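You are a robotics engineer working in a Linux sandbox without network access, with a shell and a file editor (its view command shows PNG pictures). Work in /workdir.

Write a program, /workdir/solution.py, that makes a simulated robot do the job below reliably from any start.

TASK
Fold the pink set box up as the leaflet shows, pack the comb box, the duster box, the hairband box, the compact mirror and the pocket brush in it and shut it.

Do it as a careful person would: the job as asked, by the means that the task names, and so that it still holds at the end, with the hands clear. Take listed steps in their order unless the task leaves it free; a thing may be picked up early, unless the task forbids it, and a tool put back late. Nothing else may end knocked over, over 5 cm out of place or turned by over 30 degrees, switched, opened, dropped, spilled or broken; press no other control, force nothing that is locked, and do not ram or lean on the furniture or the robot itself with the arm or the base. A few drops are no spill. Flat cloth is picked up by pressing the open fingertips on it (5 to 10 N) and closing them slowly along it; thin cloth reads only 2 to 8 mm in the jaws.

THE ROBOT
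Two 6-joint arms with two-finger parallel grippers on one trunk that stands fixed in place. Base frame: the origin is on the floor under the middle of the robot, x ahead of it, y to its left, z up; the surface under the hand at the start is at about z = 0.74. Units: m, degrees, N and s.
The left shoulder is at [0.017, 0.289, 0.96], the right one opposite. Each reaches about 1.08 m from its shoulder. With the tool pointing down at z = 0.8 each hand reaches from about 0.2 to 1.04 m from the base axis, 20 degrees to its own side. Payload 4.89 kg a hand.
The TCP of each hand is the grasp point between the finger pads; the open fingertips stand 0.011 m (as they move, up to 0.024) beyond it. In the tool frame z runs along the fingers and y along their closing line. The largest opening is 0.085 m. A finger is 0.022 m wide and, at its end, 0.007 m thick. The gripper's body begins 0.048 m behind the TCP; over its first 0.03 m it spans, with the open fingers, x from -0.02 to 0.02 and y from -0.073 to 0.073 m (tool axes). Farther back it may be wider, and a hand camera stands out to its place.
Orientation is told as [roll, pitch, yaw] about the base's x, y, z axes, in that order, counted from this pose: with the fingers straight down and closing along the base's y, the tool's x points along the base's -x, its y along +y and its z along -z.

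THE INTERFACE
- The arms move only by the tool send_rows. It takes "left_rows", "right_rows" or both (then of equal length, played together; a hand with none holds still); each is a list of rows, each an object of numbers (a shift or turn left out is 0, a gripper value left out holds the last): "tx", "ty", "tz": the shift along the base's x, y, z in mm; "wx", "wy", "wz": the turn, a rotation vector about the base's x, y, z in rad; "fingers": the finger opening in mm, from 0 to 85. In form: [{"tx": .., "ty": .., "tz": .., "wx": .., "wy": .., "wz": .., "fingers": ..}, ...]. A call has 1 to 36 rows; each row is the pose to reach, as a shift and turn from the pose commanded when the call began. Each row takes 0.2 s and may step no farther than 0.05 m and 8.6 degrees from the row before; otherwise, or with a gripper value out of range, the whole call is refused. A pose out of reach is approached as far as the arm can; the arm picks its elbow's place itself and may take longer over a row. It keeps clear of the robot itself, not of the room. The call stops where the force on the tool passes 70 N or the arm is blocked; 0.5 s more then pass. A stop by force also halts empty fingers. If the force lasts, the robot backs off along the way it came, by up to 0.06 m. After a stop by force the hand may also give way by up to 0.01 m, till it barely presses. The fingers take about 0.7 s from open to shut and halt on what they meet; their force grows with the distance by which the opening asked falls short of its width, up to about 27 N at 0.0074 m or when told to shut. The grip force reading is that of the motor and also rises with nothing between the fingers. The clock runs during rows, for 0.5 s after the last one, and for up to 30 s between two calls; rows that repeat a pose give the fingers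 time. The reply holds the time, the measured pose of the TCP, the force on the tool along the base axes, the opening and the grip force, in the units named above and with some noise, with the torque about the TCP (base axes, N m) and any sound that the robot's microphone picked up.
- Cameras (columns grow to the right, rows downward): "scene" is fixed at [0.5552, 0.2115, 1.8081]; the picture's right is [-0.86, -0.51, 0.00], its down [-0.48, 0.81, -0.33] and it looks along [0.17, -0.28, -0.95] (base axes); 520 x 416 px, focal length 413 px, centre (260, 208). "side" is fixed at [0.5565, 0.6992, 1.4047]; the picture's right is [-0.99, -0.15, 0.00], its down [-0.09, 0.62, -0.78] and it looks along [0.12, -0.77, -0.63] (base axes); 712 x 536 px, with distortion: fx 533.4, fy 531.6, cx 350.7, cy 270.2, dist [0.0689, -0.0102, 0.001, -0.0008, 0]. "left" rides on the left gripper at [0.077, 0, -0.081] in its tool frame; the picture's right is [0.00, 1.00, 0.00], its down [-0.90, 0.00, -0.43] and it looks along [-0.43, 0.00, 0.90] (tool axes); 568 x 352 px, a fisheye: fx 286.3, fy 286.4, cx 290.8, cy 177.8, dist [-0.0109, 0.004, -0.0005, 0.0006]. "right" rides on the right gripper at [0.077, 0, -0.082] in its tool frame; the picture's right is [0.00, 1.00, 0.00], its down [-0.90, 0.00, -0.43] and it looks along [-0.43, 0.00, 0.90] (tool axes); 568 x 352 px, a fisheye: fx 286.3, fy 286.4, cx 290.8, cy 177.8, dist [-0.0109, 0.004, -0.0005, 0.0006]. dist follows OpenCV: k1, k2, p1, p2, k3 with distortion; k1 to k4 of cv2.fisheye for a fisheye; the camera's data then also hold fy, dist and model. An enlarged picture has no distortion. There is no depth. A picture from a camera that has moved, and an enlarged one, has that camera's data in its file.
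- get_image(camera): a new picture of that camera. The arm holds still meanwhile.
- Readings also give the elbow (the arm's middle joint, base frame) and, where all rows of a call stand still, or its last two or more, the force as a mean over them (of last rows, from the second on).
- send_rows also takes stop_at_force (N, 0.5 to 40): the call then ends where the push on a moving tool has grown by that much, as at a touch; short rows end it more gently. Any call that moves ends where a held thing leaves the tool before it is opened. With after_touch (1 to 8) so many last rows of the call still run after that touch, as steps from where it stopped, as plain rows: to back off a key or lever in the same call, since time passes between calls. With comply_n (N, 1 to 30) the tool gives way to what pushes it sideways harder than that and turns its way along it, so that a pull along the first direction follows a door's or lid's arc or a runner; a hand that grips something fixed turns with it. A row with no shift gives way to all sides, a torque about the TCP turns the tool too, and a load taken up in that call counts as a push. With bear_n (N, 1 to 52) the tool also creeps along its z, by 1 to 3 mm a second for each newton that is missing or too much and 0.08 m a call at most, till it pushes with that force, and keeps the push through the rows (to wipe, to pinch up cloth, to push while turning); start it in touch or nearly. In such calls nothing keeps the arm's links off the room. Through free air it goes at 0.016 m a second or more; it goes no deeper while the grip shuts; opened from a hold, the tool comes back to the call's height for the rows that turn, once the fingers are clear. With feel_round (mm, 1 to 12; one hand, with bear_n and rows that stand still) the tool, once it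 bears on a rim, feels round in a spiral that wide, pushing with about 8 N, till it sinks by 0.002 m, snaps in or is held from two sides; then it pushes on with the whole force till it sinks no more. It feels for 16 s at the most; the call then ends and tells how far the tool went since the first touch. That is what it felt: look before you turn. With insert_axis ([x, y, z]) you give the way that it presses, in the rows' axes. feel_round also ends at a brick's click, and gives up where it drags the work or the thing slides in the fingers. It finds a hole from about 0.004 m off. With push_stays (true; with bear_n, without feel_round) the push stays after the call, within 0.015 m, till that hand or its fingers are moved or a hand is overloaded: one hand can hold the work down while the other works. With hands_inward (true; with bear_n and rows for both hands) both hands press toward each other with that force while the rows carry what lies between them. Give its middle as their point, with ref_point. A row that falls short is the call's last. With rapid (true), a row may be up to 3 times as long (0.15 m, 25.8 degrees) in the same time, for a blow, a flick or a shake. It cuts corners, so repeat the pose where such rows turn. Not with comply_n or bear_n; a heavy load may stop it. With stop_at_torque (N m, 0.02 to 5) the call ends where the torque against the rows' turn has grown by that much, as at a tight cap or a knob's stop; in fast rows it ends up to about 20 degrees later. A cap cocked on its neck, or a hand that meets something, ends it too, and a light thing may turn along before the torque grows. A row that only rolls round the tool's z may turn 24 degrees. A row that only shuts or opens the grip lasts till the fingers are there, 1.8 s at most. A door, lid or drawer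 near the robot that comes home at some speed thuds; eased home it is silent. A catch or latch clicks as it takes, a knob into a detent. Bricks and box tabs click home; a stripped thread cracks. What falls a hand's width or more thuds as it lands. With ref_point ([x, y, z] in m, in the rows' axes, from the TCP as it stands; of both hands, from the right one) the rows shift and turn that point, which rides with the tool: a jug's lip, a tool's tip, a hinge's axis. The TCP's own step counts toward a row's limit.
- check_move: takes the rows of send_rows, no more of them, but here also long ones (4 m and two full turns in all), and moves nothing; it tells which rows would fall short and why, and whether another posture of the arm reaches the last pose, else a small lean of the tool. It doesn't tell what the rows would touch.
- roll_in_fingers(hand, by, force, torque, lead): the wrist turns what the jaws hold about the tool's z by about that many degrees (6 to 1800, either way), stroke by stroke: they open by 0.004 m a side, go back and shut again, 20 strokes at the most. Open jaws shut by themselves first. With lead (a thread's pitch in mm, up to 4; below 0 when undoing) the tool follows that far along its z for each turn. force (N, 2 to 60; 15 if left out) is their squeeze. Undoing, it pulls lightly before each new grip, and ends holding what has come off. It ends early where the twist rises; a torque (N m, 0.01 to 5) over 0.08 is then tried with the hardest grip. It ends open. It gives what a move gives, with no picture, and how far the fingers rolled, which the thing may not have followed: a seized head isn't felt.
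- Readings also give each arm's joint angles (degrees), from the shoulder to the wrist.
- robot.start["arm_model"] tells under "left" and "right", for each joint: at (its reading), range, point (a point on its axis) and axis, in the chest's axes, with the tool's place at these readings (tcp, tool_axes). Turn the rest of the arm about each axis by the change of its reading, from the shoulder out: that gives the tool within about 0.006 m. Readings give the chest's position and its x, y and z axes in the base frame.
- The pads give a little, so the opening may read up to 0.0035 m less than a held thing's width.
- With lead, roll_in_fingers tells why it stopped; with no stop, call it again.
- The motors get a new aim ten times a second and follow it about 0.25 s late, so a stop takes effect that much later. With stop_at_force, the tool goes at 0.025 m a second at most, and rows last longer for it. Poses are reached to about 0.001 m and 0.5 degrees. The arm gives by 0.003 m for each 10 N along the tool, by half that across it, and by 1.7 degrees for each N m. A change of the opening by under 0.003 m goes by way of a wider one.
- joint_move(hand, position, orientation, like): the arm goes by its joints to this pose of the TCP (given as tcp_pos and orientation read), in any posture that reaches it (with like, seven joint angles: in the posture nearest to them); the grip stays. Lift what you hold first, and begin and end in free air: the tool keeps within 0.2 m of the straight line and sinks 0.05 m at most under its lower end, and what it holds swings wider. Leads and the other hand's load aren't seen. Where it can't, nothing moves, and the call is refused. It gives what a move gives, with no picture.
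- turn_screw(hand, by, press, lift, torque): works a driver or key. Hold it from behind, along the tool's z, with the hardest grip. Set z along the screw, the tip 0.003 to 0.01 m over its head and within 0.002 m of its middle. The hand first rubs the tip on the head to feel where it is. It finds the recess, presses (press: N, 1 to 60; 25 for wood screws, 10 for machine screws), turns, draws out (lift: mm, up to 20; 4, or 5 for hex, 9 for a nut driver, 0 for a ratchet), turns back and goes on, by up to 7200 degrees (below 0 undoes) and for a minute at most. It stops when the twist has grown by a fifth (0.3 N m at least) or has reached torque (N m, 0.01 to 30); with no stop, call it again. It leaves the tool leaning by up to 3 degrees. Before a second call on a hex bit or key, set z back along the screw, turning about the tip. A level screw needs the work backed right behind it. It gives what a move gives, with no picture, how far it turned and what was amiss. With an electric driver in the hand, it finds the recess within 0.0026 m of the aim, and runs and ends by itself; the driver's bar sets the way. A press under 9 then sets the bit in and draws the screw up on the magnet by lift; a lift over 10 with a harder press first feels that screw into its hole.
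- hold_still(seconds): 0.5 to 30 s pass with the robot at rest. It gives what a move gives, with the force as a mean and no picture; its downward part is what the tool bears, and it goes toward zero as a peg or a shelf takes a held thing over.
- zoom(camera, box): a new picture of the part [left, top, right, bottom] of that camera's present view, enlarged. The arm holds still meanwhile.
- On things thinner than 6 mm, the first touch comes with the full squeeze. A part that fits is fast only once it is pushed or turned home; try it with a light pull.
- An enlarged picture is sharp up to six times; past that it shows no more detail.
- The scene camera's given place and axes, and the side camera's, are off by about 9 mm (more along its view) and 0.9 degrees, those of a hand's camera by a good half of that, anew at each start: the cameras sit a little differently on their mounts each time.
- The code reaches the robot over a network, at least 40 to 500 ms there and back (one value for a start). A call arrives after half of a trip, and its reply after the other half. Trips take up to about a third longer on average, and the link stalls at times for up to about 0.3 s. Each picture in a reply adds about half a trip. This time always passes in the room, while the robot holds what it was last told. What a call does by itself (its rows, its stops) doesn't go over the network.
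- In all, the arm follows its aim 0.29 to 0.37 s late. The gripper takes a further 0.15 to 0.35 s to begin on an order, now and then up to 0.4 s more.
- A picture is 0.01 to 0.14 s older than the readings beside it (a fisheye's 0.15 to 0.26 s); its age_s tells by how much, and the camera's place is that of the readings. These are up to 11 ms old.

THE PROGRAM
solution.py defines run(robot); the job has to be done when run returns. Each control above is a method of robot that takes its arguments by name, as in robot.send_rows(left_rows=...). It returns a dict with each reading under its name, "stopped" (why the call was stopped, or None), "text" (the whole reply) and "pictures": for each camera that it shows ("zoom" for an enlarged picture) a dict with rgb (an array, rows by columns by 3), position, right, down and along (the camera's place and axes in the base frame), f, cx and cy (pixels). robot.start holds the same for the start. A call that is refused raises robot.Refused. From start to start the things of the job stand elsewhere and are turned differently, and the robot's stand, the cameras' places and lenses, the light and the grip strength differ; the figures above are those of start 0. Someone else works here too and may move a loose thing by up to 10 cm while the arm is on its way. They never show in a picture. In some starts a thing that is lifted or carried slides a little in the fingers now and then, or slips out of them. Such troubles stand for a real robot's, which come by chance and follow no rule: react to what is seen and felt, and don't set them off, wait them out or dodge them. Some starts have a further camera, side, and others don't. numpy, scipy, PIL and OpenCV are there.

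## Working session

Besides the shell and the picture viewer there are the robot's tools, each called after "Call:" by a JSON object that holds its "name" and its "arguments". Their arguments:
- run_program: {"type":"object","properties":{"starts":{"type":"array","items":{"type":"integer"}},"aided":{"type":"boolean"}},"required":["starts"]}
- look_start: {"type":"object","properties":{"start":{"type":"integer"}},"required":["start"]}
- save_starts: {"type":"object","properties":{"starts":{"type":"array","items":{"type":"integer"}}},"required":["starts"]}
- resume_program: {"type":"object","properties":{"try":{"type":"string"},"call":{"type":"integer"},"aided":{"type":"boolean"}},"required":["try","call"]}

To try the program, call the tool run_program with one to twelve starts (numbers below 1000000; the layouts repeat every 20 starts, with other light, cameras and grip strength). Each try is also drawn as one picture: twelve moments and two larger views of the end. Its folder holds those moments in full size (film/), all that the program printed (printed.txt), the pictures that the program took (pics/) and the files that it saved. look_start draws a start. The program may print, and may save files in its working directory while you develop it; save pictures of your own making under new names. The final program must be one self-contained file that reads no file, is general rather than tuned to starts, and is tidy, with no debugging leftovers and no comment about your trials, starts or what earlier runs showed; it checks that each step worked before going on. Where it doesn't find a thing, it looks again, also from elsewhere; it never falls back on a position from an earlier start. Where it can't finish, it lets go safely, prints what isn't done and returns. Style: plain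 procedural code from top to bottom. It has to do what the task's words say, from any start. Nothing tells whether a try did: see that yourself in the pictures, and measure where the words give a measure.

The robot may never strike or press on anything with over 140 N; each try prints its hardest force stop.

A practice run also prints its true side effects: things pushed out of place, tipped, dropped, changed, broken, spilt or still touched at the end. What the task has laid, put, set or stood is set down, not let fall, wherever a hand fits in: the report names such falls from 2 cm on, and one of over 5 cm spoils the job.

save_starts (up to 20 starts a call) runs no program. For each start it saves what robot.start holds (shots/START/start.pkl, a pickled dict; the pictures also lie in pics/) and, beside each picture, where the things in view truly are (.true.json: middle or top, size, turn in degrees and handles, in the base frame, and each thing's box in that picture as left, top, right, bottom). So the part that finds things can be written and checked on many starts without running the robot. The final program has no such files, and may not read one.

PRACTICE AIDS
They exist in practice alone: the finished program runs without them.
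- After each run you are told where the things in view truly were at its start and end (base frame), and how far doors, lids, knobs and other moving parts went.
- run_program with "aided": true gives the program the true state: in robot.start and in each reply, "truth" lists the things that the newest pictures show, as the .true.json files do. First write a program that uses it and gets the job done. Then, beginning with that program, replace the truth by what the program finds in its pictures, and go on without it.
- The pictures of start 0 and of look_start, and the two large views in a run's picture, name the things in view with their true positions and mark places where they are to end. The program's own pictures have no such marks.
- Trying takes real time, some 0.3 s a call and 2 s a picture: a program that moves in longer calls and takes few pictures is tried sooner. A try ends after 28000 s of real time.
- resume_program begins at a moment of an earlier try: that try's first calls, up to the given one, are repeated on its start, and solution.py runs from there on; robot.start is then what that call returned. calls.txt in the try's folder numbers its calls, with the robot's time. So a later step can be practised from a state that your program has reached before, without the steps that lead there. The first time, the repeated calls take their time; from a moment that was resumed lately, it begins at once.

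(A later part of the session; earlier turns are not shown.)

```bash
cd /workdir; python3 dev/lg.py 021_start11 021_start31 021_start51 021_start71 | sed -E 's/w=0\.[0-9] //g'
```

```text
===== 021_start11
[5] t=13.4 over Fl=[ 4.9 -0.7 7.8] Fr=[-2.3 1. 17.3] | box=(-2,-0,162.0,t0) lfear=-20 lside=148 lbear=-20
[8] snap sideA | box=(-2,-0,162.0,t0) lfear=-12 lside=88 lbear=-12
[11] t=32.0 over Fl=[-3.7 0.3 7.9] Fr=[ 2.6 1.8 16.6] | box=(4,1,161.0,t0) rfear=-19 rside=147 rbear=-19
[14] snap sideB | box=(4,1,161.0,t0) rfear=-9 rside=87 rbear=-9
[15] t=45.4 ear Fl=[ 0.2 -0.5 -0.1] Fr=[ 1.8 1.2 16.5] | rfear=160 rside=83
[18] t=55.2 ear Fl=[-0.3 -0.6 0.4] Fr=[ 1.9 1.4 17. ] | lfear=160 lside=84
[21] snap ears | lfear=91
[24] t=71.0 arc Fl=[-0.4 -0.1 1. ] Fr=[ 0.3 2.2 16.1] | iwall=52 wtop=10 fwall=88 rfear=91
[25] t=72.5 top Fl=[-1.9 0.6 1.2] Fr=[ 0.7 0.9 16.4] | iwall=76 wtop=13 fwall=90
[26] t=73.7 down Fl=[-2.8 -1.8 15.7] Fr=[ 1.2 1.9 16.1] | iwall=98
[27] t=75.0 down Fl=[ 0.4 3.3 22.8] Fr=[ 1.5 1.1 15.6] | iwall=108 wtop=18
[28] t=76.2 down Fl=[-1.3 12.6 27.5] Fr=[ 2.3 0.3 16.1] | iwall=113 wtop=31
[29] t=77.5 down Fl=[2.1 9.6 9.5] Fr=[ 1.9 1. 17. ] | iwall=116 wtop=48 lside=87
[30] t=78.7 down Fl=[1.3 4.2 0.7] Fr=[ 0.5 0.9 17.3] | iwall=118 wtop=56
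[31] t=79.9 down Fl=[-0.4 2.6 -0.1] Fr=[-0.1 1. 16.6] | iwall=124 rside=88
[32] t=81.2 down Fl=[-0.2 5.8 -0.3] Fr=[ 0.6 0.6 16.7] | 
[33] snap pushed | 
[34] t=83.3 off Fl=[0.3 0.4 0.4] Fr=[ 1.3 0.4 16.4] | iwall=71 wtop=29 fwall=51 rfear=89 lfear=89
[35] snap frontup | 
[38] t=94.7 ear Fl=[-7.1 1.4 20.2] Fr=[0.1 0.1 0.1] | rbear=158 fwall=48 rside=83
[41] t=104.5 ear Fl=[-4.9 1.1 19.5] Fr=[ 0. 0.4 -0.1] | lbear=158 lside=84
[44] snap backears | lbear=90
[49] t=123.1 over Fl=[-4.2 0.3 20. ] Fr=[ 0.8 -0.1 1.6] | llwing=157 rbear=91
[52] snap wingA | llwing=90
[55] t=138.6 over Fl=[-0.8 0.3 19. ] Fr=[-1.1 -0.7 1.1] | rlwing=153
[58] snap wingB | rlwing=88
[61] t=154.8 over Fl=[-0.7 -1.6 19.2] Fr=[0.5 0.9 1.2] | lflap=153
[64] snap flap | lflap=88
[69] t=172.8 lid Fl=[-3. -2.2 22.8] Fr=[-0.2 -0.2 -0.2] | box=(0,-4,161.0,t0) lid=12
[70] t=174.4 lid arc Fl=[-1.5 -2.3 23.3] Fr=[-0.5 -0. -0.3] | box=(0,-4,161.0,t0) lid=16
[71] snap lid | box=(0,-4,161.0,t0)
[72] t=178.1 lid arc Fl=[-1.6 -0.8 21.9] Fr=[-0.6 0.5 0.6] | box=(0,-4,161.0,t0)
[73] snap lid | box=(0,-4,161.0,t0)
[75] t=182.8 close 125 Fl=[ 0.3 0.2 -0.4] Fr=[-1.9 1.6 7.1] | box=(2,-119,161.0,t0) lid=25 bwall=57
[76] t=185.4 close 145 Fl=[ 0.6 -0.4 0.1] Fr=[-0.1 0.4 0.8] | box=(1,-136,161.0,t0) lid=15 bwall=69
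[77] t=186.8 close 158 Fl=[ 0. -4.9 1. ] Fr=[-0.5 7.2 4. ] | box=(0,-137,161.0,t0) lid=13 bwall=74 lflap=85
[78] snap close | box=(0,-137,161.0,t0)
[79] t=188.8 close 165 Fl=[-1.1 -0.1 -0.9] Fr=[ 0.6 -0.3 0. ] | box=(-1,-169,161.0,t1) lid=11 bwall=67 lflap=149
[80] t=190.0 close 170 Fl=[-2.1 -3. 0.6] Fr=[0. 5. 5.4] | box=(-0,-170,161.0,t0) lid=29 bwall=55 lflap=152
[81] snap close | box=(-0,-170,161.0,t0)
[82] t=191.8 close 175 Fl=[ 2.7 -7.9 -12.6] Fr=[-2.7 11.1 16.7] | box=(-0,-176,161.0,t1) lid=41 bwall=46
[83] t=192.8 close 179 Fl=[ 2.4 -9.4 -18.5] Fr=[-2.9 13.1 22.6] | box=(-0,-183,161.0,t3) lid=48 bwall=40
[84] t=193.9 close 181 Fl=[ 3.5 -10.9 -21.7] Fr=[-2.7 13.6 24.9] | box=(-0,-186,161.0,t4) lid=52 bwall=37
[85] snap close | box=(-0,-186,161.0,t4)
[88] snap end | box=(1,-142,161.0,t41) lid=15 lflap=149 bwall=28
[90] snap end | box=(1,-141,161.0,t41)

===== 021_start31
[5] t=13.4 over Fl=[8.6 0.7 8.7] Fr=[-3.1 0.8 15.8] | box=(-1,1,162.0,t0) lfear=-28 lside=151 lbear=-28
[8] snap sideA | box=(-2,-0,162.0,t0) lfear=-22 lside=91 lbear=-22
[11] t=32.1 over Fl=[-8.9 -0.4 11.5] Fr=[ 2.3 1.2 14.4] | box=(3,1,161.0,t0) rfear=-32 rside=152 rbear=-32
[14] snap sideB | box=(3,1,161.0,t0) rfear=-25 rside=91 rbear=-25
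[15] t=45.5 ear Fl=[ 0.2 -0.4 -0.1] Fr=[-3.7 2.4 16.1] | rfear=156 rside=86 rbear=-23
[18] t=53.1 ear Fl=[0.8 0.7 6.8] Fr=[-0.8 1.1 4.1]  stopped in row 11 (left hand): the force on the tool passed its limit at 75 N (the readings are from after the s | lfear=-10 lside=77
[20] t=57.2 Fl=[-0.5 2.4 5.4] Fr=[-0.6 0.4 2.4]  stopped in row 4 (left hand): the force on the tool passed its limit at 70 N (the readings are from after the stop)
[21] snap ears | box=(-2,1,160.0,t0) lside=94
[24] t=68.3 arc Fl=[0.5 0. 0.1] Fr=[0.2 0.5 1.6]  | box=(-0,5,160.0,t0) rfear=88 lside=91
[25] t=69.8 top Fl=[0.1 0.2 0.4] Fr=[0. 0.6 2.2]  | box=(-0,5,160.0,t0)
[26] t=71.0 down Fl=[0.6 0.3 0. ] Fr=[0.5 0.7 1.6]  | box=(-0,5,160.0,t0)
[27] t=72.2 down Fl=[-0.7 0.6 0.4] Fr=[ 0.1 -0.1 3.2]  | box=(-0,5,160.0,t0)
[28] t=73.5 down Fl=[ 0.4 -0.4 1.1] Fr=[0.6 0.2 1.7]  | box=(-0,5,160.0,t0)
[29] t=74.8 down Fl=[ 0.1 -0.6 -0.2] Fr=[-0.6 -0.4 1.4]  | box=(-0,5,160.0,t0)
[30] t=76.0 down Fl=[-0.6 -0.8 -0.4] Fr=[-0.4 -0.2 2.1]  | box=(-0,5,160.0,t0)
[31] t=77.3 down Fl=[-0.6 1. 0.9] Fr=[ 1. -0.2 1.8]  | box=(-0,5,160.0,t0)
[32] t=78.5 down Fl=[-0.3 0.1 -0.5] Fr=[-0.6 0.2 1.2]  | box=(-0,5,160.0,t0)
[33] snap pushed | box=(-0,5,160.0,t0)
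[34] t=80.7 off Fl=[-0.6 0.5 -1. ] Fr=[1.1 0.3 1.8]  | box=(-0,5,160.0,t0)
[35] snap frontup | box=(-0,5,160.0,t0)
[38] t=88.7 ear Fl=[-0.3 -0.4 3. ] Fr=[-2.5 0.3 5.7]  stopped in row 6 (right hand): the force on the tool passed its limit at 70 N (the readings are from after the | rbear=-16 rside=78
[40] t=93.0 Fl=[-0.5 1.8 2.3] Fr=[-0.5 0.6 1.9]  stopped in row 5 (right hand): the force on the tool passed its limit at 70 N (the readings are from after the stop
[41] t=96.1 ear Fl=[0.7 0.8 0.8] Fr=[-0.9 1. 1. ]  stopped in row 12 (right hand): the force on the tool passed its limit at 74 N (the readings are from after the s | box=(15,-16,156.0,t0) lbear=-4 rside=85 lside=105
[44] snap backears | box=(-32,-42,154.0,t0) lside=91 lbear=-2 lfear=-12
[49] t=114.7 over Fl=[-6.5 2. 21.4] Fr=[ 0.6 -0.1 1.3]  | llwing=159 rbear=25
[52] snap wingA | llwing=92
[55] t=130.2 over Fl=[-1.2 1.8 20.3] Fr=[-1.7 -0.2 1.5]  | box=(1,-1,155.0,t0) rlwing=158
[58] snap wingB | rlwing=91
[61] t=146.5 over Fl=[-1.3 -2.1 19.7] Fr=[-0. 1.3 1. ]  | lflap=160
[64] snap flap | lflap=92
[69] t=164.5 lid Fl=[-2. -2.7 17.6] Fr=[-1.4 0.8 -0.1]  | box=(1,-4,155.0,t0) lid=13 rside=76
[70] t=166.2 lid arc Fl=[-1.2 -1.8 18. ] Fr=[ 0.5 0.9 -0.6]  | box=(1,-4,155.0,t0) lid=33 rside=65
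[71] snap lid | box=(1,-4,155.0,t0)
[72] t=170.0 lid arc Fl=[-1.1 -2. 17.3] Fr=[0.3 0.2 0.3]  | box=(1,-4,155.0,t0) lside=89 rside=76
[73] snap lid | box=(1,-4,155.0,t0)
[75] t=174.9 close 125 Fl=[ 0.9 0.1 -0.2] Fr=[-0. -0.1 -0.6]  | box=(1,-4,155.0,t0)
[76] t=176.6 close 145 Fl=[ 0.2 -0.5 1.1] Fr=[ 0.7 -1.2 -0.9]  | box=(1,-4,155.0,t0)
[77] t=178.9 close 158 Fl=[-0.3 0.4 0.1] Fr=[-0.2 0.1 0.2]  | box=(1,-4,155.0,t0)
[78] snap close | box=(1,-4,155.0,t0)
[79] t=180.7 close 165 Fl=[ 0.9 0. -0.1] Fr=[ 0. -0.2 -0.1]  | box=(1,-4,155.0,t0)
[80] t=182.0 close 170 Fl=[ 0.4 -3.1 -1.3] Fr=[-0. 2.8 1. ]  | box=(1,-4,155.0,t0)
[81] snap close | box=(1,-4,155.0,t0)
[82] t=183.8 close 175 Fl=[-0.7 -6.1 -5.2] Fr=[1.3 5.8 4.8]  | box=(1,-4,155.0,t0)
[83] t=184.9 close 179 Fl=[ 0.1 -9.7 -5.3] Fr=[-1.4 8.9 4.9]  | box=(1,-4,155.0,t0)
[84] t=185.9 close 181 Fl=[ 1. -9.9 -7. ] Fr=[-1.6 9.3 7.3]  | box=(1,-4,155.0,t0)
[85] snap close | box=(1,-4,155.0,t0)
[88] snap end | box=(1,-4,155.0,t0)
[90] snap end | box=(1,-4,155.0,t0)

===== 021_start51
[5] t=13.1 over Fl=[ 9.6 0.6 10.7] Fr=[-1.6 0.1 18.3] | box=(-2,-0,162.0,t0) lfear=-32 lside=152 lbear=-32
[8] snap sideA | box=(-2,-0,162.0,t0) lside=93
[11] t=31.4 over Fl=[-11.6 -1.1 14. ] Fr=[ 2.4 0.6 17.2] | box=(2,0,161.0,t0) rfear=-48 rside=156 rbear=-48
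[14] snap sideB | box=(2,0,161.0,t0) rfear=-38 rside=94 rbear=-38
[15] t=42.1 ear Fl=[-0.5 -0.3 7.9] Fr=[-2.5 1.5 5.9]  stopped in row 7 (left hand): the force on the tool passed its limit at 79 N (the readings are from after the  | rfear=-22 rside=84
[18] t=52.2 ear Fl=[ 0.1 -0.1 -0.4] Fr=[-0. 0.1 3.2]  | box=(18,12,158.0,t0) lfear=-16 rside=94
[21] snap ears | box=(18,12,158.0,t0)
[24] t=67.8 arc Fl=[ 0.4 -0.4 0.1] Fr=[-0.3 0.6 4.6]  | box=(-0,8,159.0,t0) rfear=-12
[25] t=69.2 top Fl=[1. 0.4 0.8] Fr=[-0.8 1.3 3.9]  | box=(-0,8,159.0,t0)
[26] t=70.4 down Fl=[ 0.8 0.1 -0.5] Fr=[0.4 1.9 3.7]  | box=(-0,8,159.0,t0)
[27] t=71.6 down Fl=[ 0.5 0.4 -0.2] Fr=[0.2 1.2 3. ]  | box=(-0,8,159.0,t0)
[28] t=72.8 down Fl=[-0.4 -0.1 -0.3] Fr=[-1.1 -0.3 3.1]  | box=(-0,8,159.0,t0)
[29] t=74.0 down Fl=[-0.5 -0.8 0.2] Fr=[-0.5 1.8 3.9]  | box=(-0,8,159.0,t0)
[30] t=75.2 down Fl=[-0.1 0.4 -0.3] Fr=[-0.4 1.9 4. ]  | box=(-0,8,159.0,t0)
[31] t=76.3 down Fl=[-0.3 0.4 -0.4] Fr=[-0.1 1.4 4.3]  | box=(-0,8,159.0,t0)
[32] t=77.5 down Fl=[ 0.2 -1.2 -0.3] Fr=[-0.1 0.8 3.7]  | box=(-0,8,159.0,t0)
[33] snap pushed | box=(-0,8,159.0,t0)
[34] t=79.5 off Fl=[ 0.8 -0.5 -0.4] Fr=[1.4 0.3 4.5]  | box=(-0,8,159.0,t0)
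[35] snap frontup | box=(-0,8,159.0,t0)
[38] t=87.5 ear Fl=[-3.9 1.4 8.2] Fr=[-4.3 6.9 9.2]  stopped in row 7 (right hand): the force on the tool passed its limit at 80 N (the readings are from after the  | box=(1,-1,158.0,t0) rbear=-29 rside=83
[41] t=96.0 ear Fl=[ 0.9 -0.9 2.1] Fr=[ 0.4 1. -0.8]  stopped in row 15 (left hand): the force on the tool passed its limit at 70 N (the readings are from after the | box=(-1,-46,149.0,t0) lbear=-6 lside=104 rside=94 lfear=-19
[44] snap backears | box=(0,-51,152.0,t0) lbear=10 lside=92 rbear=-10
[49] t=113.7 over Fl=[-4.8 1.9 20.5] Fr=[ 1.2 -0.3 1.3]  | box=(1,-0,151.0,t0) llwing=163
[52] snap wingA | llwing=94
[55] t=128.9 over Fl=[-1. 0.4 18.1] Fr=[-0.1 0.1 0.2]  | box=(-0,0,152.0,t0) rlwing=6
[58] snap wingB | 
[61] t=144.9 over Fl=[-0.5 0.3 17.9] Fr=[0.7 0.7 0.9]  | lflap=162
[64] snap flap | lflap=93
[69] t=162.0 lid Fl=[-2.8 0.7 5.1] Fr=[-2. 0.5 -1.2]  stopped in row 11 (left hand): the force on the tool passed its limit at 70 N (the readings are from after the | box=(1,-9,152.0,t0) lside=86 rfear=-17
[70] t=163.6 lid arc Fl=[-1. 1.2 4.3] Fr=[ 0.1 -0.4 0. ]  | box=(1,-9,152.0,t0)
[71] snap lid | box=(1,-9,152.0,t0)
[72] t=166.3 lid arc Fl=[0.1 1.3 3.2] Fr=[-0.7 0.6 -0.5]  | box=(1,-9,152.0,t0)
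[73] snap lid | box=(1,-9,152.0,t0)
[75] t=170.8 close 125 Fl=[-0.3 -0.6 -0.2] Fr=[ 0.2 -0.1 0.4]  | box=(1,-9,152.0,t0)
[76] t=172.4 close 145 Fl=[ 0.4 0.1 -0.9] Fr=[-0.1 0.7 0. ]  | box=(1,-9,152.0,t0)
[77] t=173.8 close 158 Fl=[-0.8 -2.2 0. ] Fr=[-0.3 0.4 0.4]  | box=(1,-9,152.0,t0)
[78] snap close | box=(1,-9,152.0,t0)
!!!!!! FELL SHORT | box=(1,-9,152.0,t0)
!!!!!! FELL SHORT | box=(1,-9,152.0,t0)
[81] snap close | box=(1,-9,152.0,t0)
!!!!!! FELL SHORT | box=(1,-9,152.0,t0)
[83] t=179.0 close 179 Fl=[ 0.6 -3.5 -1.4] Fr=[-0.7 3.8 0.5]  | box=(1,-9,152.0,t0)
[84] t=180.0 close 181 Fl=[ 0.2 -4.5 -1. ] Fr=[0.1 3.4 1.1]  | box=(1,-9,152.0,t0)
[85] snap close | box=(1,-9,152.0,t0)
[88] snap end | box=(1,-9,152.0,t0)
[90] snap end | box=(1,-9,152.0,t0)

===== 021_start71
[5] t=13.3 over Fl=[8.3 0.1 8.9] Fr=[-5.6 3.7 16.9] | box=(-1,-1,162.0,t0) lfear=-28 lside=151 lbear=-28
[8] snap sideA | lfear=-23 lside=91 lbear=-23
[11] t=32.0 over Fl=[-9.6 2. 11.2] Fr=[ 1.8 0.9 15.4] | box=(3,0,161.0,t0) rfear=-31 rside=152 rbear=-31
[14] snap sideB | box=(3,0,161.0,t0) rfear=-24 rside=91 rbear=-24
[15] t=42.8 ear Fl=[-0.6 1.6 3.7] Fr=[-0.4 -0.7 2.9]  stopped in row 6 (right hand): the force on the tool passed its limit at 70 N (the readings are from after the | rfear=-10 rside=79
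[18] t=53.0 ear Fl=[ 0.6 0.1 -0. ] Fr=[0. 0.4 0.2]  | box=(21,15,154.0,t0) lside=88 rside=91
[21] snap ears | box=(21,15,154.0,t0)
[22] t=61.3 nudge Fl=[0.1 0.1 0.2] Fr=[-0.1 0.4 0.4]  | lside=90
[24] t=66.1 nudge Fl=[ 0. -0. 0.] Fr=[0.1 0.1 0.4]  | rfear=-4 rside=93
[26] snap nudged | rside=91
[29] t=78.5 arc Fl=[-0.9 -0.3 1.1] Fr=[-0.4 -0.5 1.1]  | box=(0,6,154.0,t0)
[30] t=79.9 top Fl=[-0.2 0.3 0.7] Fr=[ 0.2 -0.1 0.8]  | box=(0,6,154.0,t0)
[31] t=81.2 down Fl=[-0.2 -0.1 -0.2] Fr=[-0.2 -0. -0.3]  | box=(0,6,154.0,t0)
[32] t=82.4 down Fl=[ 0.1 -0.4 -0.2] Fr=[ 0.1 -0.6 -0.5]  | box=(0,6,154.0,t0)
[33] t=83.6 down Fl=[0.2 0. 1. ] Fr=[-0. -0.5 -0.3]  | box=(0,6,154.0,t0)
[34] t=84.9 down Fl=[-0.2 0.1 -0.6] Fr=[-0.4 -0.5 0.3]  | box=(0,6,154.0,t0)
[35] t=86.1 down Fl=[-0.1 -0.5 -0.1] Fr=[-0.4 -0.2 0.1]  | box=(0,6,154.0,t0)
[36] t=87.4 down Fl=[-0.1 -0.6 0.3] Fr=[-0.4 0.6 0.7]  | box=(0,6,154.0,t0)
[37] t=88.6 down Fl=[-0.4 0.4 -0.6] Fr=[ 0.1 -0.2 1.3]  | box=(0,6,154.0,t0)
[38] snap pushed | box=(0,6,154.0,t0)
[39] t=90.7 off Fl=[ 0.2 -0.4 -1.2] Fr=[ 0.3 -0.6 0.7]  | box=(0,6,154.0,t0)
[40] snap frontup | box=(0,6,154.0,t0)
[43] t=99.1 ear Fl=[-2.5 -0.9 6.1] Fr=[-4.4 3.9 8.7]  stopped in row 7 (right hand): the force on the tool passed its limit at 92 N (the readings are from after the | box=(2,-1,154.0,t0) rbear=-10 rside=72
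[45] t=103.6 Fl=[-1.2 -1.1 3.3] Fr=[-2.6 0.7 5.5]  stopped in row 5 (right hand): the force on the tool passed its limit at 70 N (the readings are from after the st
[46] t=108.8 ear Fl=[-0. -0.1 3.6] Fr=[ 0.4 0.2 -0. ]  | box=(17,-28,152.0,t0) lbear=-18 rside=91 rfear=-9
[49] snap backears | box=(17,-28,152.0,t0)
[54] t=127.2 over Fl=[-6.7 2.1 26.5] Fr=[-1.2 0.3 4.4]  | llwing=172 rbear=-7
[57] snap wingA | llwing=100
[60] t=143.5 over Fl=[-0.5 1.6 24.8] Fr=[-3.6 -0. 4.4]  | box=(0,-1,153.0,t0) rlwing=172
[63] snap wingB | rlwing=100
[66] t=159.8 over Fl=[-0.4 1.3 24.8] Fr=[-1.7 2.9 7.4]  | lflap=172
[69] snap flap | lflap=100
[74] t=177.8 lid Fl=[-4.1 1.8 20. ] Fr=[0.5 0.5 0.2]  | box=(1,-3,153.0,t0) lid=10
[75] t=179.4 lid arc Fl=[-3.4 1.7 18.5] Fr=[ 0.5 0.4 -0.4]  | box=(1,-3,153.0,t0) lid=13
[76] snap lid | box=(1,-3,153.0,t0)
[77] t=182.3 lid arc Fl=[-2.5 2.8 19.4] Fr=[ 0.2 0.9 -0.1]  | box=(1,-3,153.0,t0) lside=84 rside=80
[78] snap lid | box=(1,-3,153.0,t0)
[80] t=187.9 close 125 Fl=[0.7 0.9 0.2] Fr=[-0.7 0.2 -0.2]  | box=(0,-19,152.0,t0) lid=8
[81] t=189.6 close 145 Fl=[ 2.7 -16.6 -15.1] Fr=[-5.2 21.9 26.2]  | box=(1,-30,153.0,t0) lid=1 lflap=106
[84] snap end | box=(3,-40,153.0,t0) lflap=101 rfear=-7 lfear=-19 lid=-1 rside=73
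[86] snap end | box=(3,-40,153.0,t0)
```

```bash
cd /workdir; ls; ls dev runs; cat dev/lib.py; cat dev/f.py; cat dev/e17.py; cat dev/wrap.py; cat dev/mk.sh
```

```text
__pycache__
dev
pics
runs
shots
solution.py
start0
dev:
a.png
b.png
cam.py
e1.py
e10.py
e11.py
e12.py
e13.py
e14.py
e15.py
e16.py
e17.py
e2.py
e3.py
e4.py
e5.py
e6.py
e7.py
e8.py
e9.py
f.py
geom.py
lg.py
lib.py
mk.sh
rect.py
sheet.py
survey.py
wrap.py

runs:
002_start15
003_start1
004_start12
005_start12
006_start11
006_start12
007_start12
008_start12
008_start32
008_start52
008_start72
009_start114
009_start14
009_start34
009_start54
009_start74
009_start94
010_start14
011_start11
011_start111
011_start31
011_start51
011_start71
011_start91
012_start31
012_start4
012_start51
013_start31
013_start4
013_start51
013_start71
014_start11
014_start31
014_start51
014_start71
014_start91
015_start11
015_start31
015_start51
016_start11
016_start31
016_start4
016_start51
017_start11
017_start31
017_start51
017_start71
018_start11
018_start31
018_start51
018_start71
019_start11
019_start31
019_start51
019_start71
020_start11
020_start31
020_start51
020_start71
021_start11
021_start31
021_start51
021_start71
import numpy as np, time, cv2
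from PIL import Image
from scipy.spatial.transform import Rotation as Rot
R0 = np.diag([-1.0, 1.0, -1.0])
S = {}
LOG = open('log.txt', 'w')
def print(*a):
    LOG.write(' '.join(map(str, a)) + '\n'); LOG.flush()
def unit(v):
    v = np.asarray(v, float); return v / np.linalg.norm(v)
def read_pose(r, h):
    return np.array(r[h + '_tcp_pos']) * 1000, Rot.from_euler('xyz', r[h + '_orientation'], degrees=True).as_matrix() @ R0
def init(robot):
    S['robot'] = robot; S['last'] = robot.start; S['n'] = 0; S['t0']=time.time()
    for h in ('left', 'right'):
        S[h] = read_pose(robot.start, h) + (robot.start[h + '_width'] * 1000,)
        if S[h][2] < 1: S[h] = S[h][:2] + (0,)
        S[h] = S[h][:2] + (min(85, S[h][2]),)
def set_frame(c, Y):
    Y = unit([Y[0], Y[1], 0]); X = np.array([Y[1], -Y[0], 0])
    if X[0] < 0: X = -X
    S['O'] = np.array([c[0], c[1], 740.0]); S['M'] = np.column_stack([X, Y, [0, 0, 1]])
    S['B'], S['F'] = ('left', 'right') if Y[1] > 0 else ('right', 'left')
def truth_frame(truth):
    T = {t['name']: t for t in truth}
    b = T['pink set box']; a = np.radians(b['yaw'])
    set_frame(np.array(b['centre']) * 1000, [-np.sin(a), np.cos(a)])
def W(p): return S['O'] + S['M'] @ np.asarray(p, float)
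def toW(p): return S['M'].T @ (np.asarray(p, float) - S['O'])
def tipz(w): return 24.0 - 13.0 * (w / 85.0) ** 2.2
def pose(p, d=(0, 0, -1), c=(-1, 0, 0), w=0, ref=None):
    """tool point ref (default the middle of the tips) at work point p; d along fingers; c camera side"""
    z = unit(S['M'] @ np.asarray(d, float)); x = S['M'] @ np.asarray(c, float); x = unit(x - z * (x @ z))
    R = np.column_stack([x, np.cross(z, x), z])
    if ref is None: ref = (0, 0, tipz(w))
    return (W(p) - R @ np.asarray(ref, float), R, w)
def between(a, b, t):
    return (a[0] + (b[0] - a[0]) * t, Rot.from_rotvec(Rot.from_matrix(b[1] @ a[1].T).as_rotvec() * t).as_matrix() @ a[1], b[2])
def nsteps(a, b, step):
    ang = np.degrees(Rot.from_matrix(b[1] @ a[1].T).magnitude())
    return max(1, int(np.ceil(max(np.linalg.norm(b[0] - a[0]) / step, ang / 8.4))))
def fill(h, way, step):
    out = []; a = S[h]
    for b in way:
        n = nsteps(a, b, step)
        out += [between(a, b, (i + 1) / n) for i in range(n)]; a = b
    return out
def torows(h, seq):
    rows = []
    for p, R, w in seq:
        t = p - S[h][0]; v = Rot.from_matrix(R @ S[h][1].T).as_rotvec()
        rows.append(dict(tx=float(t[0]), ty=float(t[1]), tz=float(t[2]), wx=float(v[0]), wy=float(v[1]), wz=float(v[2]), fingers=float(w)))
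    return rows
def go(ways, step=45, tag='', **kw):
    seqs = {h: fill(h, w, step) for h, w in ways.items()}
    n = max(map(len, seqs.values()))
    for h in seqs: seqs[h] += [seqs[h][-1]] * (n - len(seqs[h]))
    for i in range(0, n, 36):
        first = {h: S[h] for h in seqs}
        r = S['robot'].send_rows(**{h + '_rows': torows(h, s[i:i + 36]) for h, s in seqs.items()}, **kw)
        S['last'] = r; S['n'] += 1
        for h, s in seqs.items():
            S[h] = s[i:i + 36][-1]
        extra = [l for l in r['text'].split('\n') if not l.startswith(('time_s', 'left_', 'right_', 'chest', 'left joints', 'right joints', 'truth'))]
        msg = f"[{S['n']}] t={r['time_s']} rt={time.time() - S['t0']:.0f} {tag} "
        for h in seqs:
            p, R = read_pose(r, h)
            msg += f"{h[0]} err={np.round(S['M'].T @ (p - S[h][0]), 1)} {np.degrees(Rot.from_matrix(R @ S[h][1].T).magnitude()):.1f}deg w={r[h + '_width'] * 1000:.1f} "
            if r['stopped']:
                if 'stop_at_force' in kw:
                    u = unit(S[h][0] - first[h][0]) if np.linalg.norm(S[h][0] - first[h][0]) > 0 else np.zeros(3)
                    S[h] = (first[h][0] + u * ((p - first[h][0]) @ u), S[h][1], S[h][2])
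                else: S[h] = (p, R, S[h][2])
        if r['stopped'] and 'stop_at_force' not in kw:
            for h in ('left', 'right'): S[h] = read_pose(r, h) + (S[h][2],)
        msg += ' '.join(f"F{h[0]}={np.round(S['M'].T @ np.array(r.get(h + '_mean force', r[h + '_ft_force'])), 1)}" for h in ('left', 'right'))
        print(msg, *[e[:150] for e in extra])
        if 'out of reach' in r['text']: print('!!!!!! FELL SHORT')
        if r['stopped']: break
    return r
def project(cam, P):
    d = np.asarray(P, float) / 1000 - cam['position']
    return np.array([cam['cx'] + cam['f'] * (d @ cam['right']) / (d @ cam['along']), cam['cy'] + cam['f'] * (d @ cam['down']) / (d @ cam['along'])])
CAMS = {}
def show_truth(r):
    if 'truth' not in r: return
    s = ''
    for t in r['truth']:
        if 'now' in t:
            if abs(t['now']) > 0.6: s += f"{t['name'][13:]}={t['now']:.1f} "
        elif t['name'] == 'pink set box': s += f"box={np.round(toW(np.array(t['centre']) * 1000), 0)} yaw={t['yaw']} tilt={t['tilt']} "
    print('    truth:', s)
def snap(name, cam='side', at=(0, 0, 20), half=200):
    if cam in ('left', 'right') or half is None:
        r = S['robot'].get_image(camera=cam); pic = r['pictures'][cam]
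    else:
        if cam not in CAMS:
            CAMS[cam] = S['robot'].start.get('pictures', {}).get(cam)
            if CAMS[cam] is None:
                CAMS[cam] = S['robot'].get_image(camera=cam)['pictures'][cam]; S['n'] += 1
        c = CAMS[cam]; u, v = project(c, W(at)); H, Wd = c['rgb'].shape[:2]
        k = half * c['f'] / np.linalg.norm(W(at) - c['position'] * 1000)
        kx, ky = min(k, Wd / 2), min(k * H / Wd, H / 2)
        u = np.clip(u, kx, Wd - kx); v = np.clip(v, ky, H - ky)
        r = S['robot'].zoom(camera=cam, box=[int(u - kx), int(v - ky), int(u + kx), int(v + ky)]); pic = r['pictures']['zoom']
    S['n'] += 1
    Image.fromarray(pic['rgb']).save(f"s{S['n']:03d}_{name}.png"); print(f"[{S['n']}] snap {name}"); show_truth(r)
    return r
sind = lambda a: np.sin(np.radians(a))
cosd = lambda a: np.cos(np.radians(a))
def angle(r, name):
    for t in r['truth']:
        if t['name'] == 'pink set box ' + name: return t['now']

def variant():
    import os, re
    m = re.search(r'start(\d+)', os.getcwd()); print('cwd', os.getcwd())
    return int(m.group(1)) // 20 if m else None
def wait(t):
    S['robot'].hold_still(seconds=t); S['n'] += 1
def edge_pose(hinge, n, th, r, dz=0, lean=0, c=None, w=0):
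    """the tip edge that faces the card lies at radius r, angle th about the hinge. lean>0: top toward the box"""
    n = np.array(n, float); up = np.array([0, 0, 1.0])
    d = -up * cosd(lean) + n * sind(lean)
    back = n * cosd(lean) + up * sind(lean)
    p = np.array(hinge, float) + n * r * cosd(th) + up * (r * sind(th) + dz) + back * (6.5 + w / 2)
    return pose(p, d=d, c=c, w=w)
def up(h, z=70):
    p, R, w = S[h]; return (p + [0, 0, z], R, w)
def retruth(r):
    T = {t['name']: t for t in r['truth']}
    if 'pink set box' in T: truth_frame(r['truth'])
def force(h):
    r = S['last']; return S['M'].T @ np.array(r.get(h + '_mean force', r[h + '_ft_force']))
def tip(h):
    p, R = read_pose(S['last'], h); return toW(p + R[:, 2] * tipz(S['last'][h + '_width'] * 1000))
PIV = {'right side': (106.1, 0), 'left side': (-106.1, 0), 'front wall': (0, -84.6), 'back wall': (0, 84.6)}
PIV2 = {'lid': ((0, 136.7), 1), 'lid flap': ((0, 298.6), 2), 'left lid wing': ((-102.5, 218.1), 2), 'right lid wing': ((102.5, 218.1), 2), 'wall top': ((0, -136.8), 1), 'inner wall': ((0, -141.3), 1)}
def truth_frame(truth):
    T = {t['name'][13:]: t for t in truth if t['name'].startswith('pink set box')}
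    if '' not in T: return
    A = [(0, 0)]; Bp = [T['']['centre'][:2]]
    for n, t in T.items():
        if n in PIV: A.append(PIV[n]); Bp.append(t['pivot'][:2])
        elif n in PIV2 and t['pivot'][2] < 0.7425: A.append(PIV2[n][0]); Bp.append(t['pivot'][:2])
    A = np.array(A, float); Bp = np.array(Bp) * 1000; a0 = np.radians(T['']['yaw'])
    a = A - A.mean(0); b = Bp - Bp.mean(0); wgt = 60.0 ** 2
    yaw = np.arctan2((a[:, 0] * b[:, 1] - a[:, 1] * b[:, 0]).sum() + wgt * np.sin(a0), (a * b).sum() + wgt * np.cos(a0))
    Rm = np.array([[np.cos(yaw), -np.sin(yaw)], [np.sin(yaw), np.cos(yaw)]])
    set_frame(Bp.mean(0) - Rm @ A.mean(0), Rm[:, 1])
def pad_pose(hinge, n, th, r, dz=0, lean=-2.5, c=None, w=85):
    """open jaws; the outer finger's pad edge lies at radius r, angle th about the hinge"""
    n = np.array(n, float); up = np.array([0, 0, 1.0])
    d = -up * cosd(lean) + n * sind(lean)
    back = n * cosd(lean) + up * sind(lean)
    p = np.array(hinge, float) + n * r * cosd(th) + up * (r * sind(th) + dz) - back * (w / 2)
    return pose(p, d=d, c=c, w=w)
def press(h, x, y, d, c, z=-5, high=70):
    go({h: [pose((x, y, high), d=d, c=c), pose((x, y, 8), d=d, c=c), pose((x, y, 1), d=d, c=c)] + [pose((x, y, z), d=d, c=c)] * 3}, tag='hold')
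UP = np.array([0, 0, 1.0])
dB, cB = (0, -0.2, -1), (0, 1, 0); dF, cF = (0, 0.2, -1), (0, -1, 0); cN = (-1, 0, 0)
def npose(hinge, n, th, r, dz=0, lean=0, c=None, w=0):
    """lean > 0: top away from the box"""
    n = np.array(n, float)
    d = -UP * cosd(lean) - n * sind(lean); back = n * cosd(lean) - UP * sind(lean)
    return pose(np.array(hinge, float) + n * r * cosd(th) + UP * (r * sind(th) + dz) + back * 11, d=d, c=c, w=w)
def g(*a, **k):
    r = go(*a, **k); show_truth(r); return r
def rise(h, z=75): return up(h, max(0, z - toW(S[h][0])[2] + 24))
def catch(h, hinge, n, L, c, pre=4):
    E = lambda th, r, dz=0: npose(hinge, n, th, r, dz, 0, c)
    go({h: [rise(h), E(0, L + 6, 75), E(0, L + 6, 40), E(0, L + 6, 8)] + [E(0, L + 6, 1)] * 2 + [E(0, L + 5, -2)]})
    go({h: fill(h, [E(0, L - pre, -2.5)], 2) + [E(0, L - pre, -2.5)] * 2})
    return [E(t * 53 / L, L - pre - 0.4 * (i + 1), -1) for i, t in enumerate([8, 16, 24, 32])]
def overfold(h, hinge, n, L, c, top, hold):
    E = lambda th, r, dz=0: npose(hinge, n, th, r, dz, 0, c)
    way = catch(h, hinge, n, L, c)
    way += [E(46, L - 6, -1), E(58, L - 6, -1), E(72, L - 8)] + [E(t, L - 10) for t in (86, 100, 115, top - 14, top - 4, top)]
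    g({h: way + [way[-1]] * 2}, tag='over'); wait(hold)
    go({h: [E(110, L - 4), E(80, L), E(60, L + 10), E(60, L + 10, 25)]})
def ear(h, sx, sy, c, top, hold, lean=15, z0=7, dz=0):
    def E(a, r=38, z=z0, off=0):
        d = np.array([-sx * sind(a), sy * cosd(a), 0]); n = np.array([sx * cosd(a), sy * sind(a), 0])
        return pose(np.array([sx * 106, sy * 82.3, z]) + r * d + n * (11 * abs(n[0]) + 11.5 * abs(n[1]) + 1 + off), d=-UP * cosd(lean) - n * sind(lean), c=c)
    way = [rise(h), E(0, 40, 75, 15), E(0, 40, 30, 15), E(0, 40, z0, 15)] + [E(a, z=z0 + dz * min(a, 100) / 100) for a in np.linspace(0, top, 11)]
    g({h: way + [way[-1]] * 2}, tag='ear'); wait(hold)
    go({h: [E(120, z=z0 + dz), E(90, z=z0 + dz), E(60, 45, z0 + dz), E(60, 45, 75)]})
def nudge(h, sx, y):
    Q = lambda x, z: pose((sx * (x + 11), y, z), c=cN)
    g({h: [rise(h), Q(125, 75), Q(125, 35), Q(112, 35), Q(106, 35), Q(104.5, 35), Q(104.5, 35), Q(104.5, 35)]}, tag='nudge')
    go({h: [Q(125, 35), Q(125, 75)]})
def front_up(F, v):
    hinge, n = (0, -139, 0), (0, -1, 0)
    E = lambda th, r, dz=0: npose(hinge, n, th, r, dz, 0, cF)
    A = lambda psi, rho: npose((0, -84.6, 0), n, psi, rho, 0, 0, cF)
    al = [86, 86, 86, 86][v]; rho = 81
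    way = catch(F, hinge, n, 53, cF) + [E(44, 47.5, -1), E(56, 47.5, -1), E(68, 47.5, -1), E(68, 47.5, -1 - (88 - rho))]
    g({F: way + [A(p, rho) for p in np.linspace(35, al + 26, 8)]}, tag='arc')
    H = (0, -84.6 - 56.7 * cosd(al), 56.7 * sind(al)); e = rho - 41
    T = lambda t: npose(H, n, t, e, 0, 0, cF)
    g({F: [T(t) for t in (155, 168, 178)]}, tag='top')
    Q = lambda y, z, lean=0: npose((0, y, z), (0, 1, 0), 0, 0, 0, lean, cF)
    for way in ([Q(-69, 51), Q(-68, 45)], [Q(-67, 39), Q(-66, 34)], [Q(-67, 27, 3), Q(-71, 22, 6)], [Q(-75, 20, 10)] * 2, [Q(-78, 20, 10)] * 2, [Q(-80, 20, 10)] * 2, [Q(-82, 20, 10)] * 2):
        r = g({F: way}, tag='down')
        if r['stopped'] or abs(force(F)).max() > 35: break
    snap('pushed', 'scene', (0, -60, 30), 150)
    g({F: [Q(-70, 20, 10), Q(-40, 25, 5), Q(-40, 80, 0)]}, tag='off')
def lidpt(al, be, e): return np.array([0, 84.6 + 52.1 * cosd(al) + e * cosd(al + be), 52.1 * sind(al) + e * sind(al + be)])
def LP(al, be, e, lean, off=0.85):
    T = al + be
    return npose(lidpt(al, be, e) + off * np.array([0, sind(T), -cosd(T)]), (0, 1, 0), 0, 0, 0, lean, cB)
def lid_up(B, v):
    hinge, n = (0, 136.7, 0), (0, 1, 0)
    way = catch(B, hinge, n, 162.8, cB, pre=3)
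    E = lambda th, r, lean, s=0: npose(np.array(hinge) + s * np.array([0, -sind(lean), -cosd(lean)]), n, th, r, -1, lean, cB)
    g({B: way + [E(12, 158, 8), E(14, 158.5, 16), E(16, 159, 24, 2), E(18, 160, 32, 5), E(20, 161, 40, 10), E(22, 162, 45, 16), E(25, 162, 45, 25)]}, tag='lid')
    P = lambda psi, rho, lean: npose((0, 84.6, 0), n, psi, rho, 0, lean, cB)
    g({B: [P(p, 187, 45) for p in (22, 28, 34, 40)]}, tag='lid arc'); snap('lid', 'scene', (0, 120, 50), 200)
    g({B: [P(p, 186, 45 - (p - 40) * 0.4) for p in (48, 56, 64, 72, 80, 88, 96, 103)]}, tag='lid arc'); snap('lid', 'scene', (0, 120, 50), 200)
def close(F, B, v):
    go({F: [up(F, 20), pose((0, -50, 70), d=(0, 0.3, -1), c=cF), pose((0, -110, 70), d=dF, c=cF), pose((0, -110, 20), d=dF, c=cF), pose((0, -98, 20), d=(0, 0.05, -1), c=cF)]})
    al = [84, 85, 87, 88][v]; e = 137
    for T in (125, 145, 158, 165, 170, 175, 179, 181):
        a = al if T < 170 else al + (90 - al) * min(1, (T - 165) / 12)
        r = g({B: [LP(a, T - a, e, 8)]}, step=12, tag=f'close {T}')
        if T in (158, 170, 181): snap('close', 'side', (0, 0, 40), 170)
        if r['stopped'] or abs(force(B)).max() > 25: break
    wait(6)
    go({B: [up(B, 10), up(B, 150)], F: [pose((0, -130, 20), c=cF), pose((0, -180, 150), c=cF)]}, step=25)
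    snap('end', 'side', (0, 0, 40), 170); wait(5); snap('end', 'scene', (0, 0, 40), 170)
def run(robot):
    init(robot); truth_frame(robot.start['truth']); v = variant() % 4
    F, B = S['F'], S['B']
    go({F: [pose((120, -60, 75), c=cN)], B: [pose((0, 70, 75), d=dB, c=cB)]})
    press(B, 0, 70, dB, cB)
    sd = [(153, 6), (157, 6), (161, 6), (157, 6)][v]
    overfold(F, (106, -60, 0), (1, 0, 0), 52.3, cN, *sd)
    retruth(snap('sideA'))
    overfold(F, (-106, -60, 0), (-1, 0, 0), 52.3, cN, *sd)
    retruth(snap('sideB'))
    k = [dict(z0=7, dz=0), dict(z0=6, dz=6), dict(z0=6, dz=12), dict(z0=6, dz=6)][v]
    ear(F, -1, -1, cN, 163, 2, **k); ear(F, 1, -1, cN, 163, 2, **k); retruth(snap('ears'))
    if v == 3: nudge(F, 1, -60); nudge(F, -1, -60); snap('nudged')
    front_up(F, v); retruth(snap('frontup', 'scene'))
    d3 = (0, 0.2, -1)
    go({B: [up(B), pose((-100, 150, 100), c=cN)], F: [pose((0, -45, 90), d=d3, c=cF)]})
    press(F, 0, -45, d3, cF)
    ear(B, -1, 1, cN, 163, 2, **k); ear(B, 1, 1, cN, 163, 2, **k); retruth(snap('backears'))
    go({B: [rise(B), pose((150, 260, 90), c=cN)], F: [rise(F, 90)]})
    press(F, 0, 150, dF, cF, high=90)
    wg = [153, 158, 165, 170][v]
    overfold(B, (102.5, 260, 0), (1, 0, 0), 45.5, cN, wg, 3); retruth(snap('wingA'))
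    overfold(B, (-102.5, 260, 0), (-1, 0, 0), 45.5, cN, wg, 3); retruth(snap('wingB'))
    overfold(B, (0, 298.6, 0), (0, 1, 0), 45.4, cB, wg, 3); retruth(snap('flap'))
    go({F: [rise(F, 90)]})
    press(F, 0, -45, d3, cF, high=90)
    lid_up(B, v)
    close(F, B, v)

# ---- dev wrapper: records replies; replays the first calls of an earlier try when resuming
import pickle as _pk, os as _os
_inner_run = run
class _Rec:
    def __init__(s, robot):
        s.robot = robot; s.Refused = robot.Refused; s.past = []; s.i = 0; s.start = robot.start
        if RESUME:
            with open(f'/workdir/runs/{RESUME[0]}/rec.pkl', 'rb') as f:
                s.start = _pk.load(f)
                while len(s.past) < RESUME[1]: s.past.append(_pk.load(f))
        s.f = open('rec.pkl', 'wb'); _pk.dump(dict(s.start), s.f)
    def __getattr__(s, name):
        def call(**kw):
            if s.i < len(s.past):
                n, r = s.past[s.i]
                assert n == name, (s.i, n, name)
            else:
                try: r = dict(getattr(s.robot, name)(**kw))
                except s.Refused as e: r = str(e)
            s.i += 1; _pk.dump((name, r), s.f); s.f.flush()
            if isinstance(r, str): raise s.Refused(r)
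            return r
        return call
def run(robot):
    try: _inner_run(_Rec(robot))
    except Exception:
        import traceback; print(traceback.format_exc())
#!/bin/bash
# mk.sh eN [try call]
cd /workdir
if [ -n "$2" ]; then R="('$2', $3)"; else R=None; fi
(cat dev/lib.py dev/f.py dev/$1.py; echo "RESUME = $R"; cat dev/wrap.py) > solution.py; python3 -m py_compile solution.py
```

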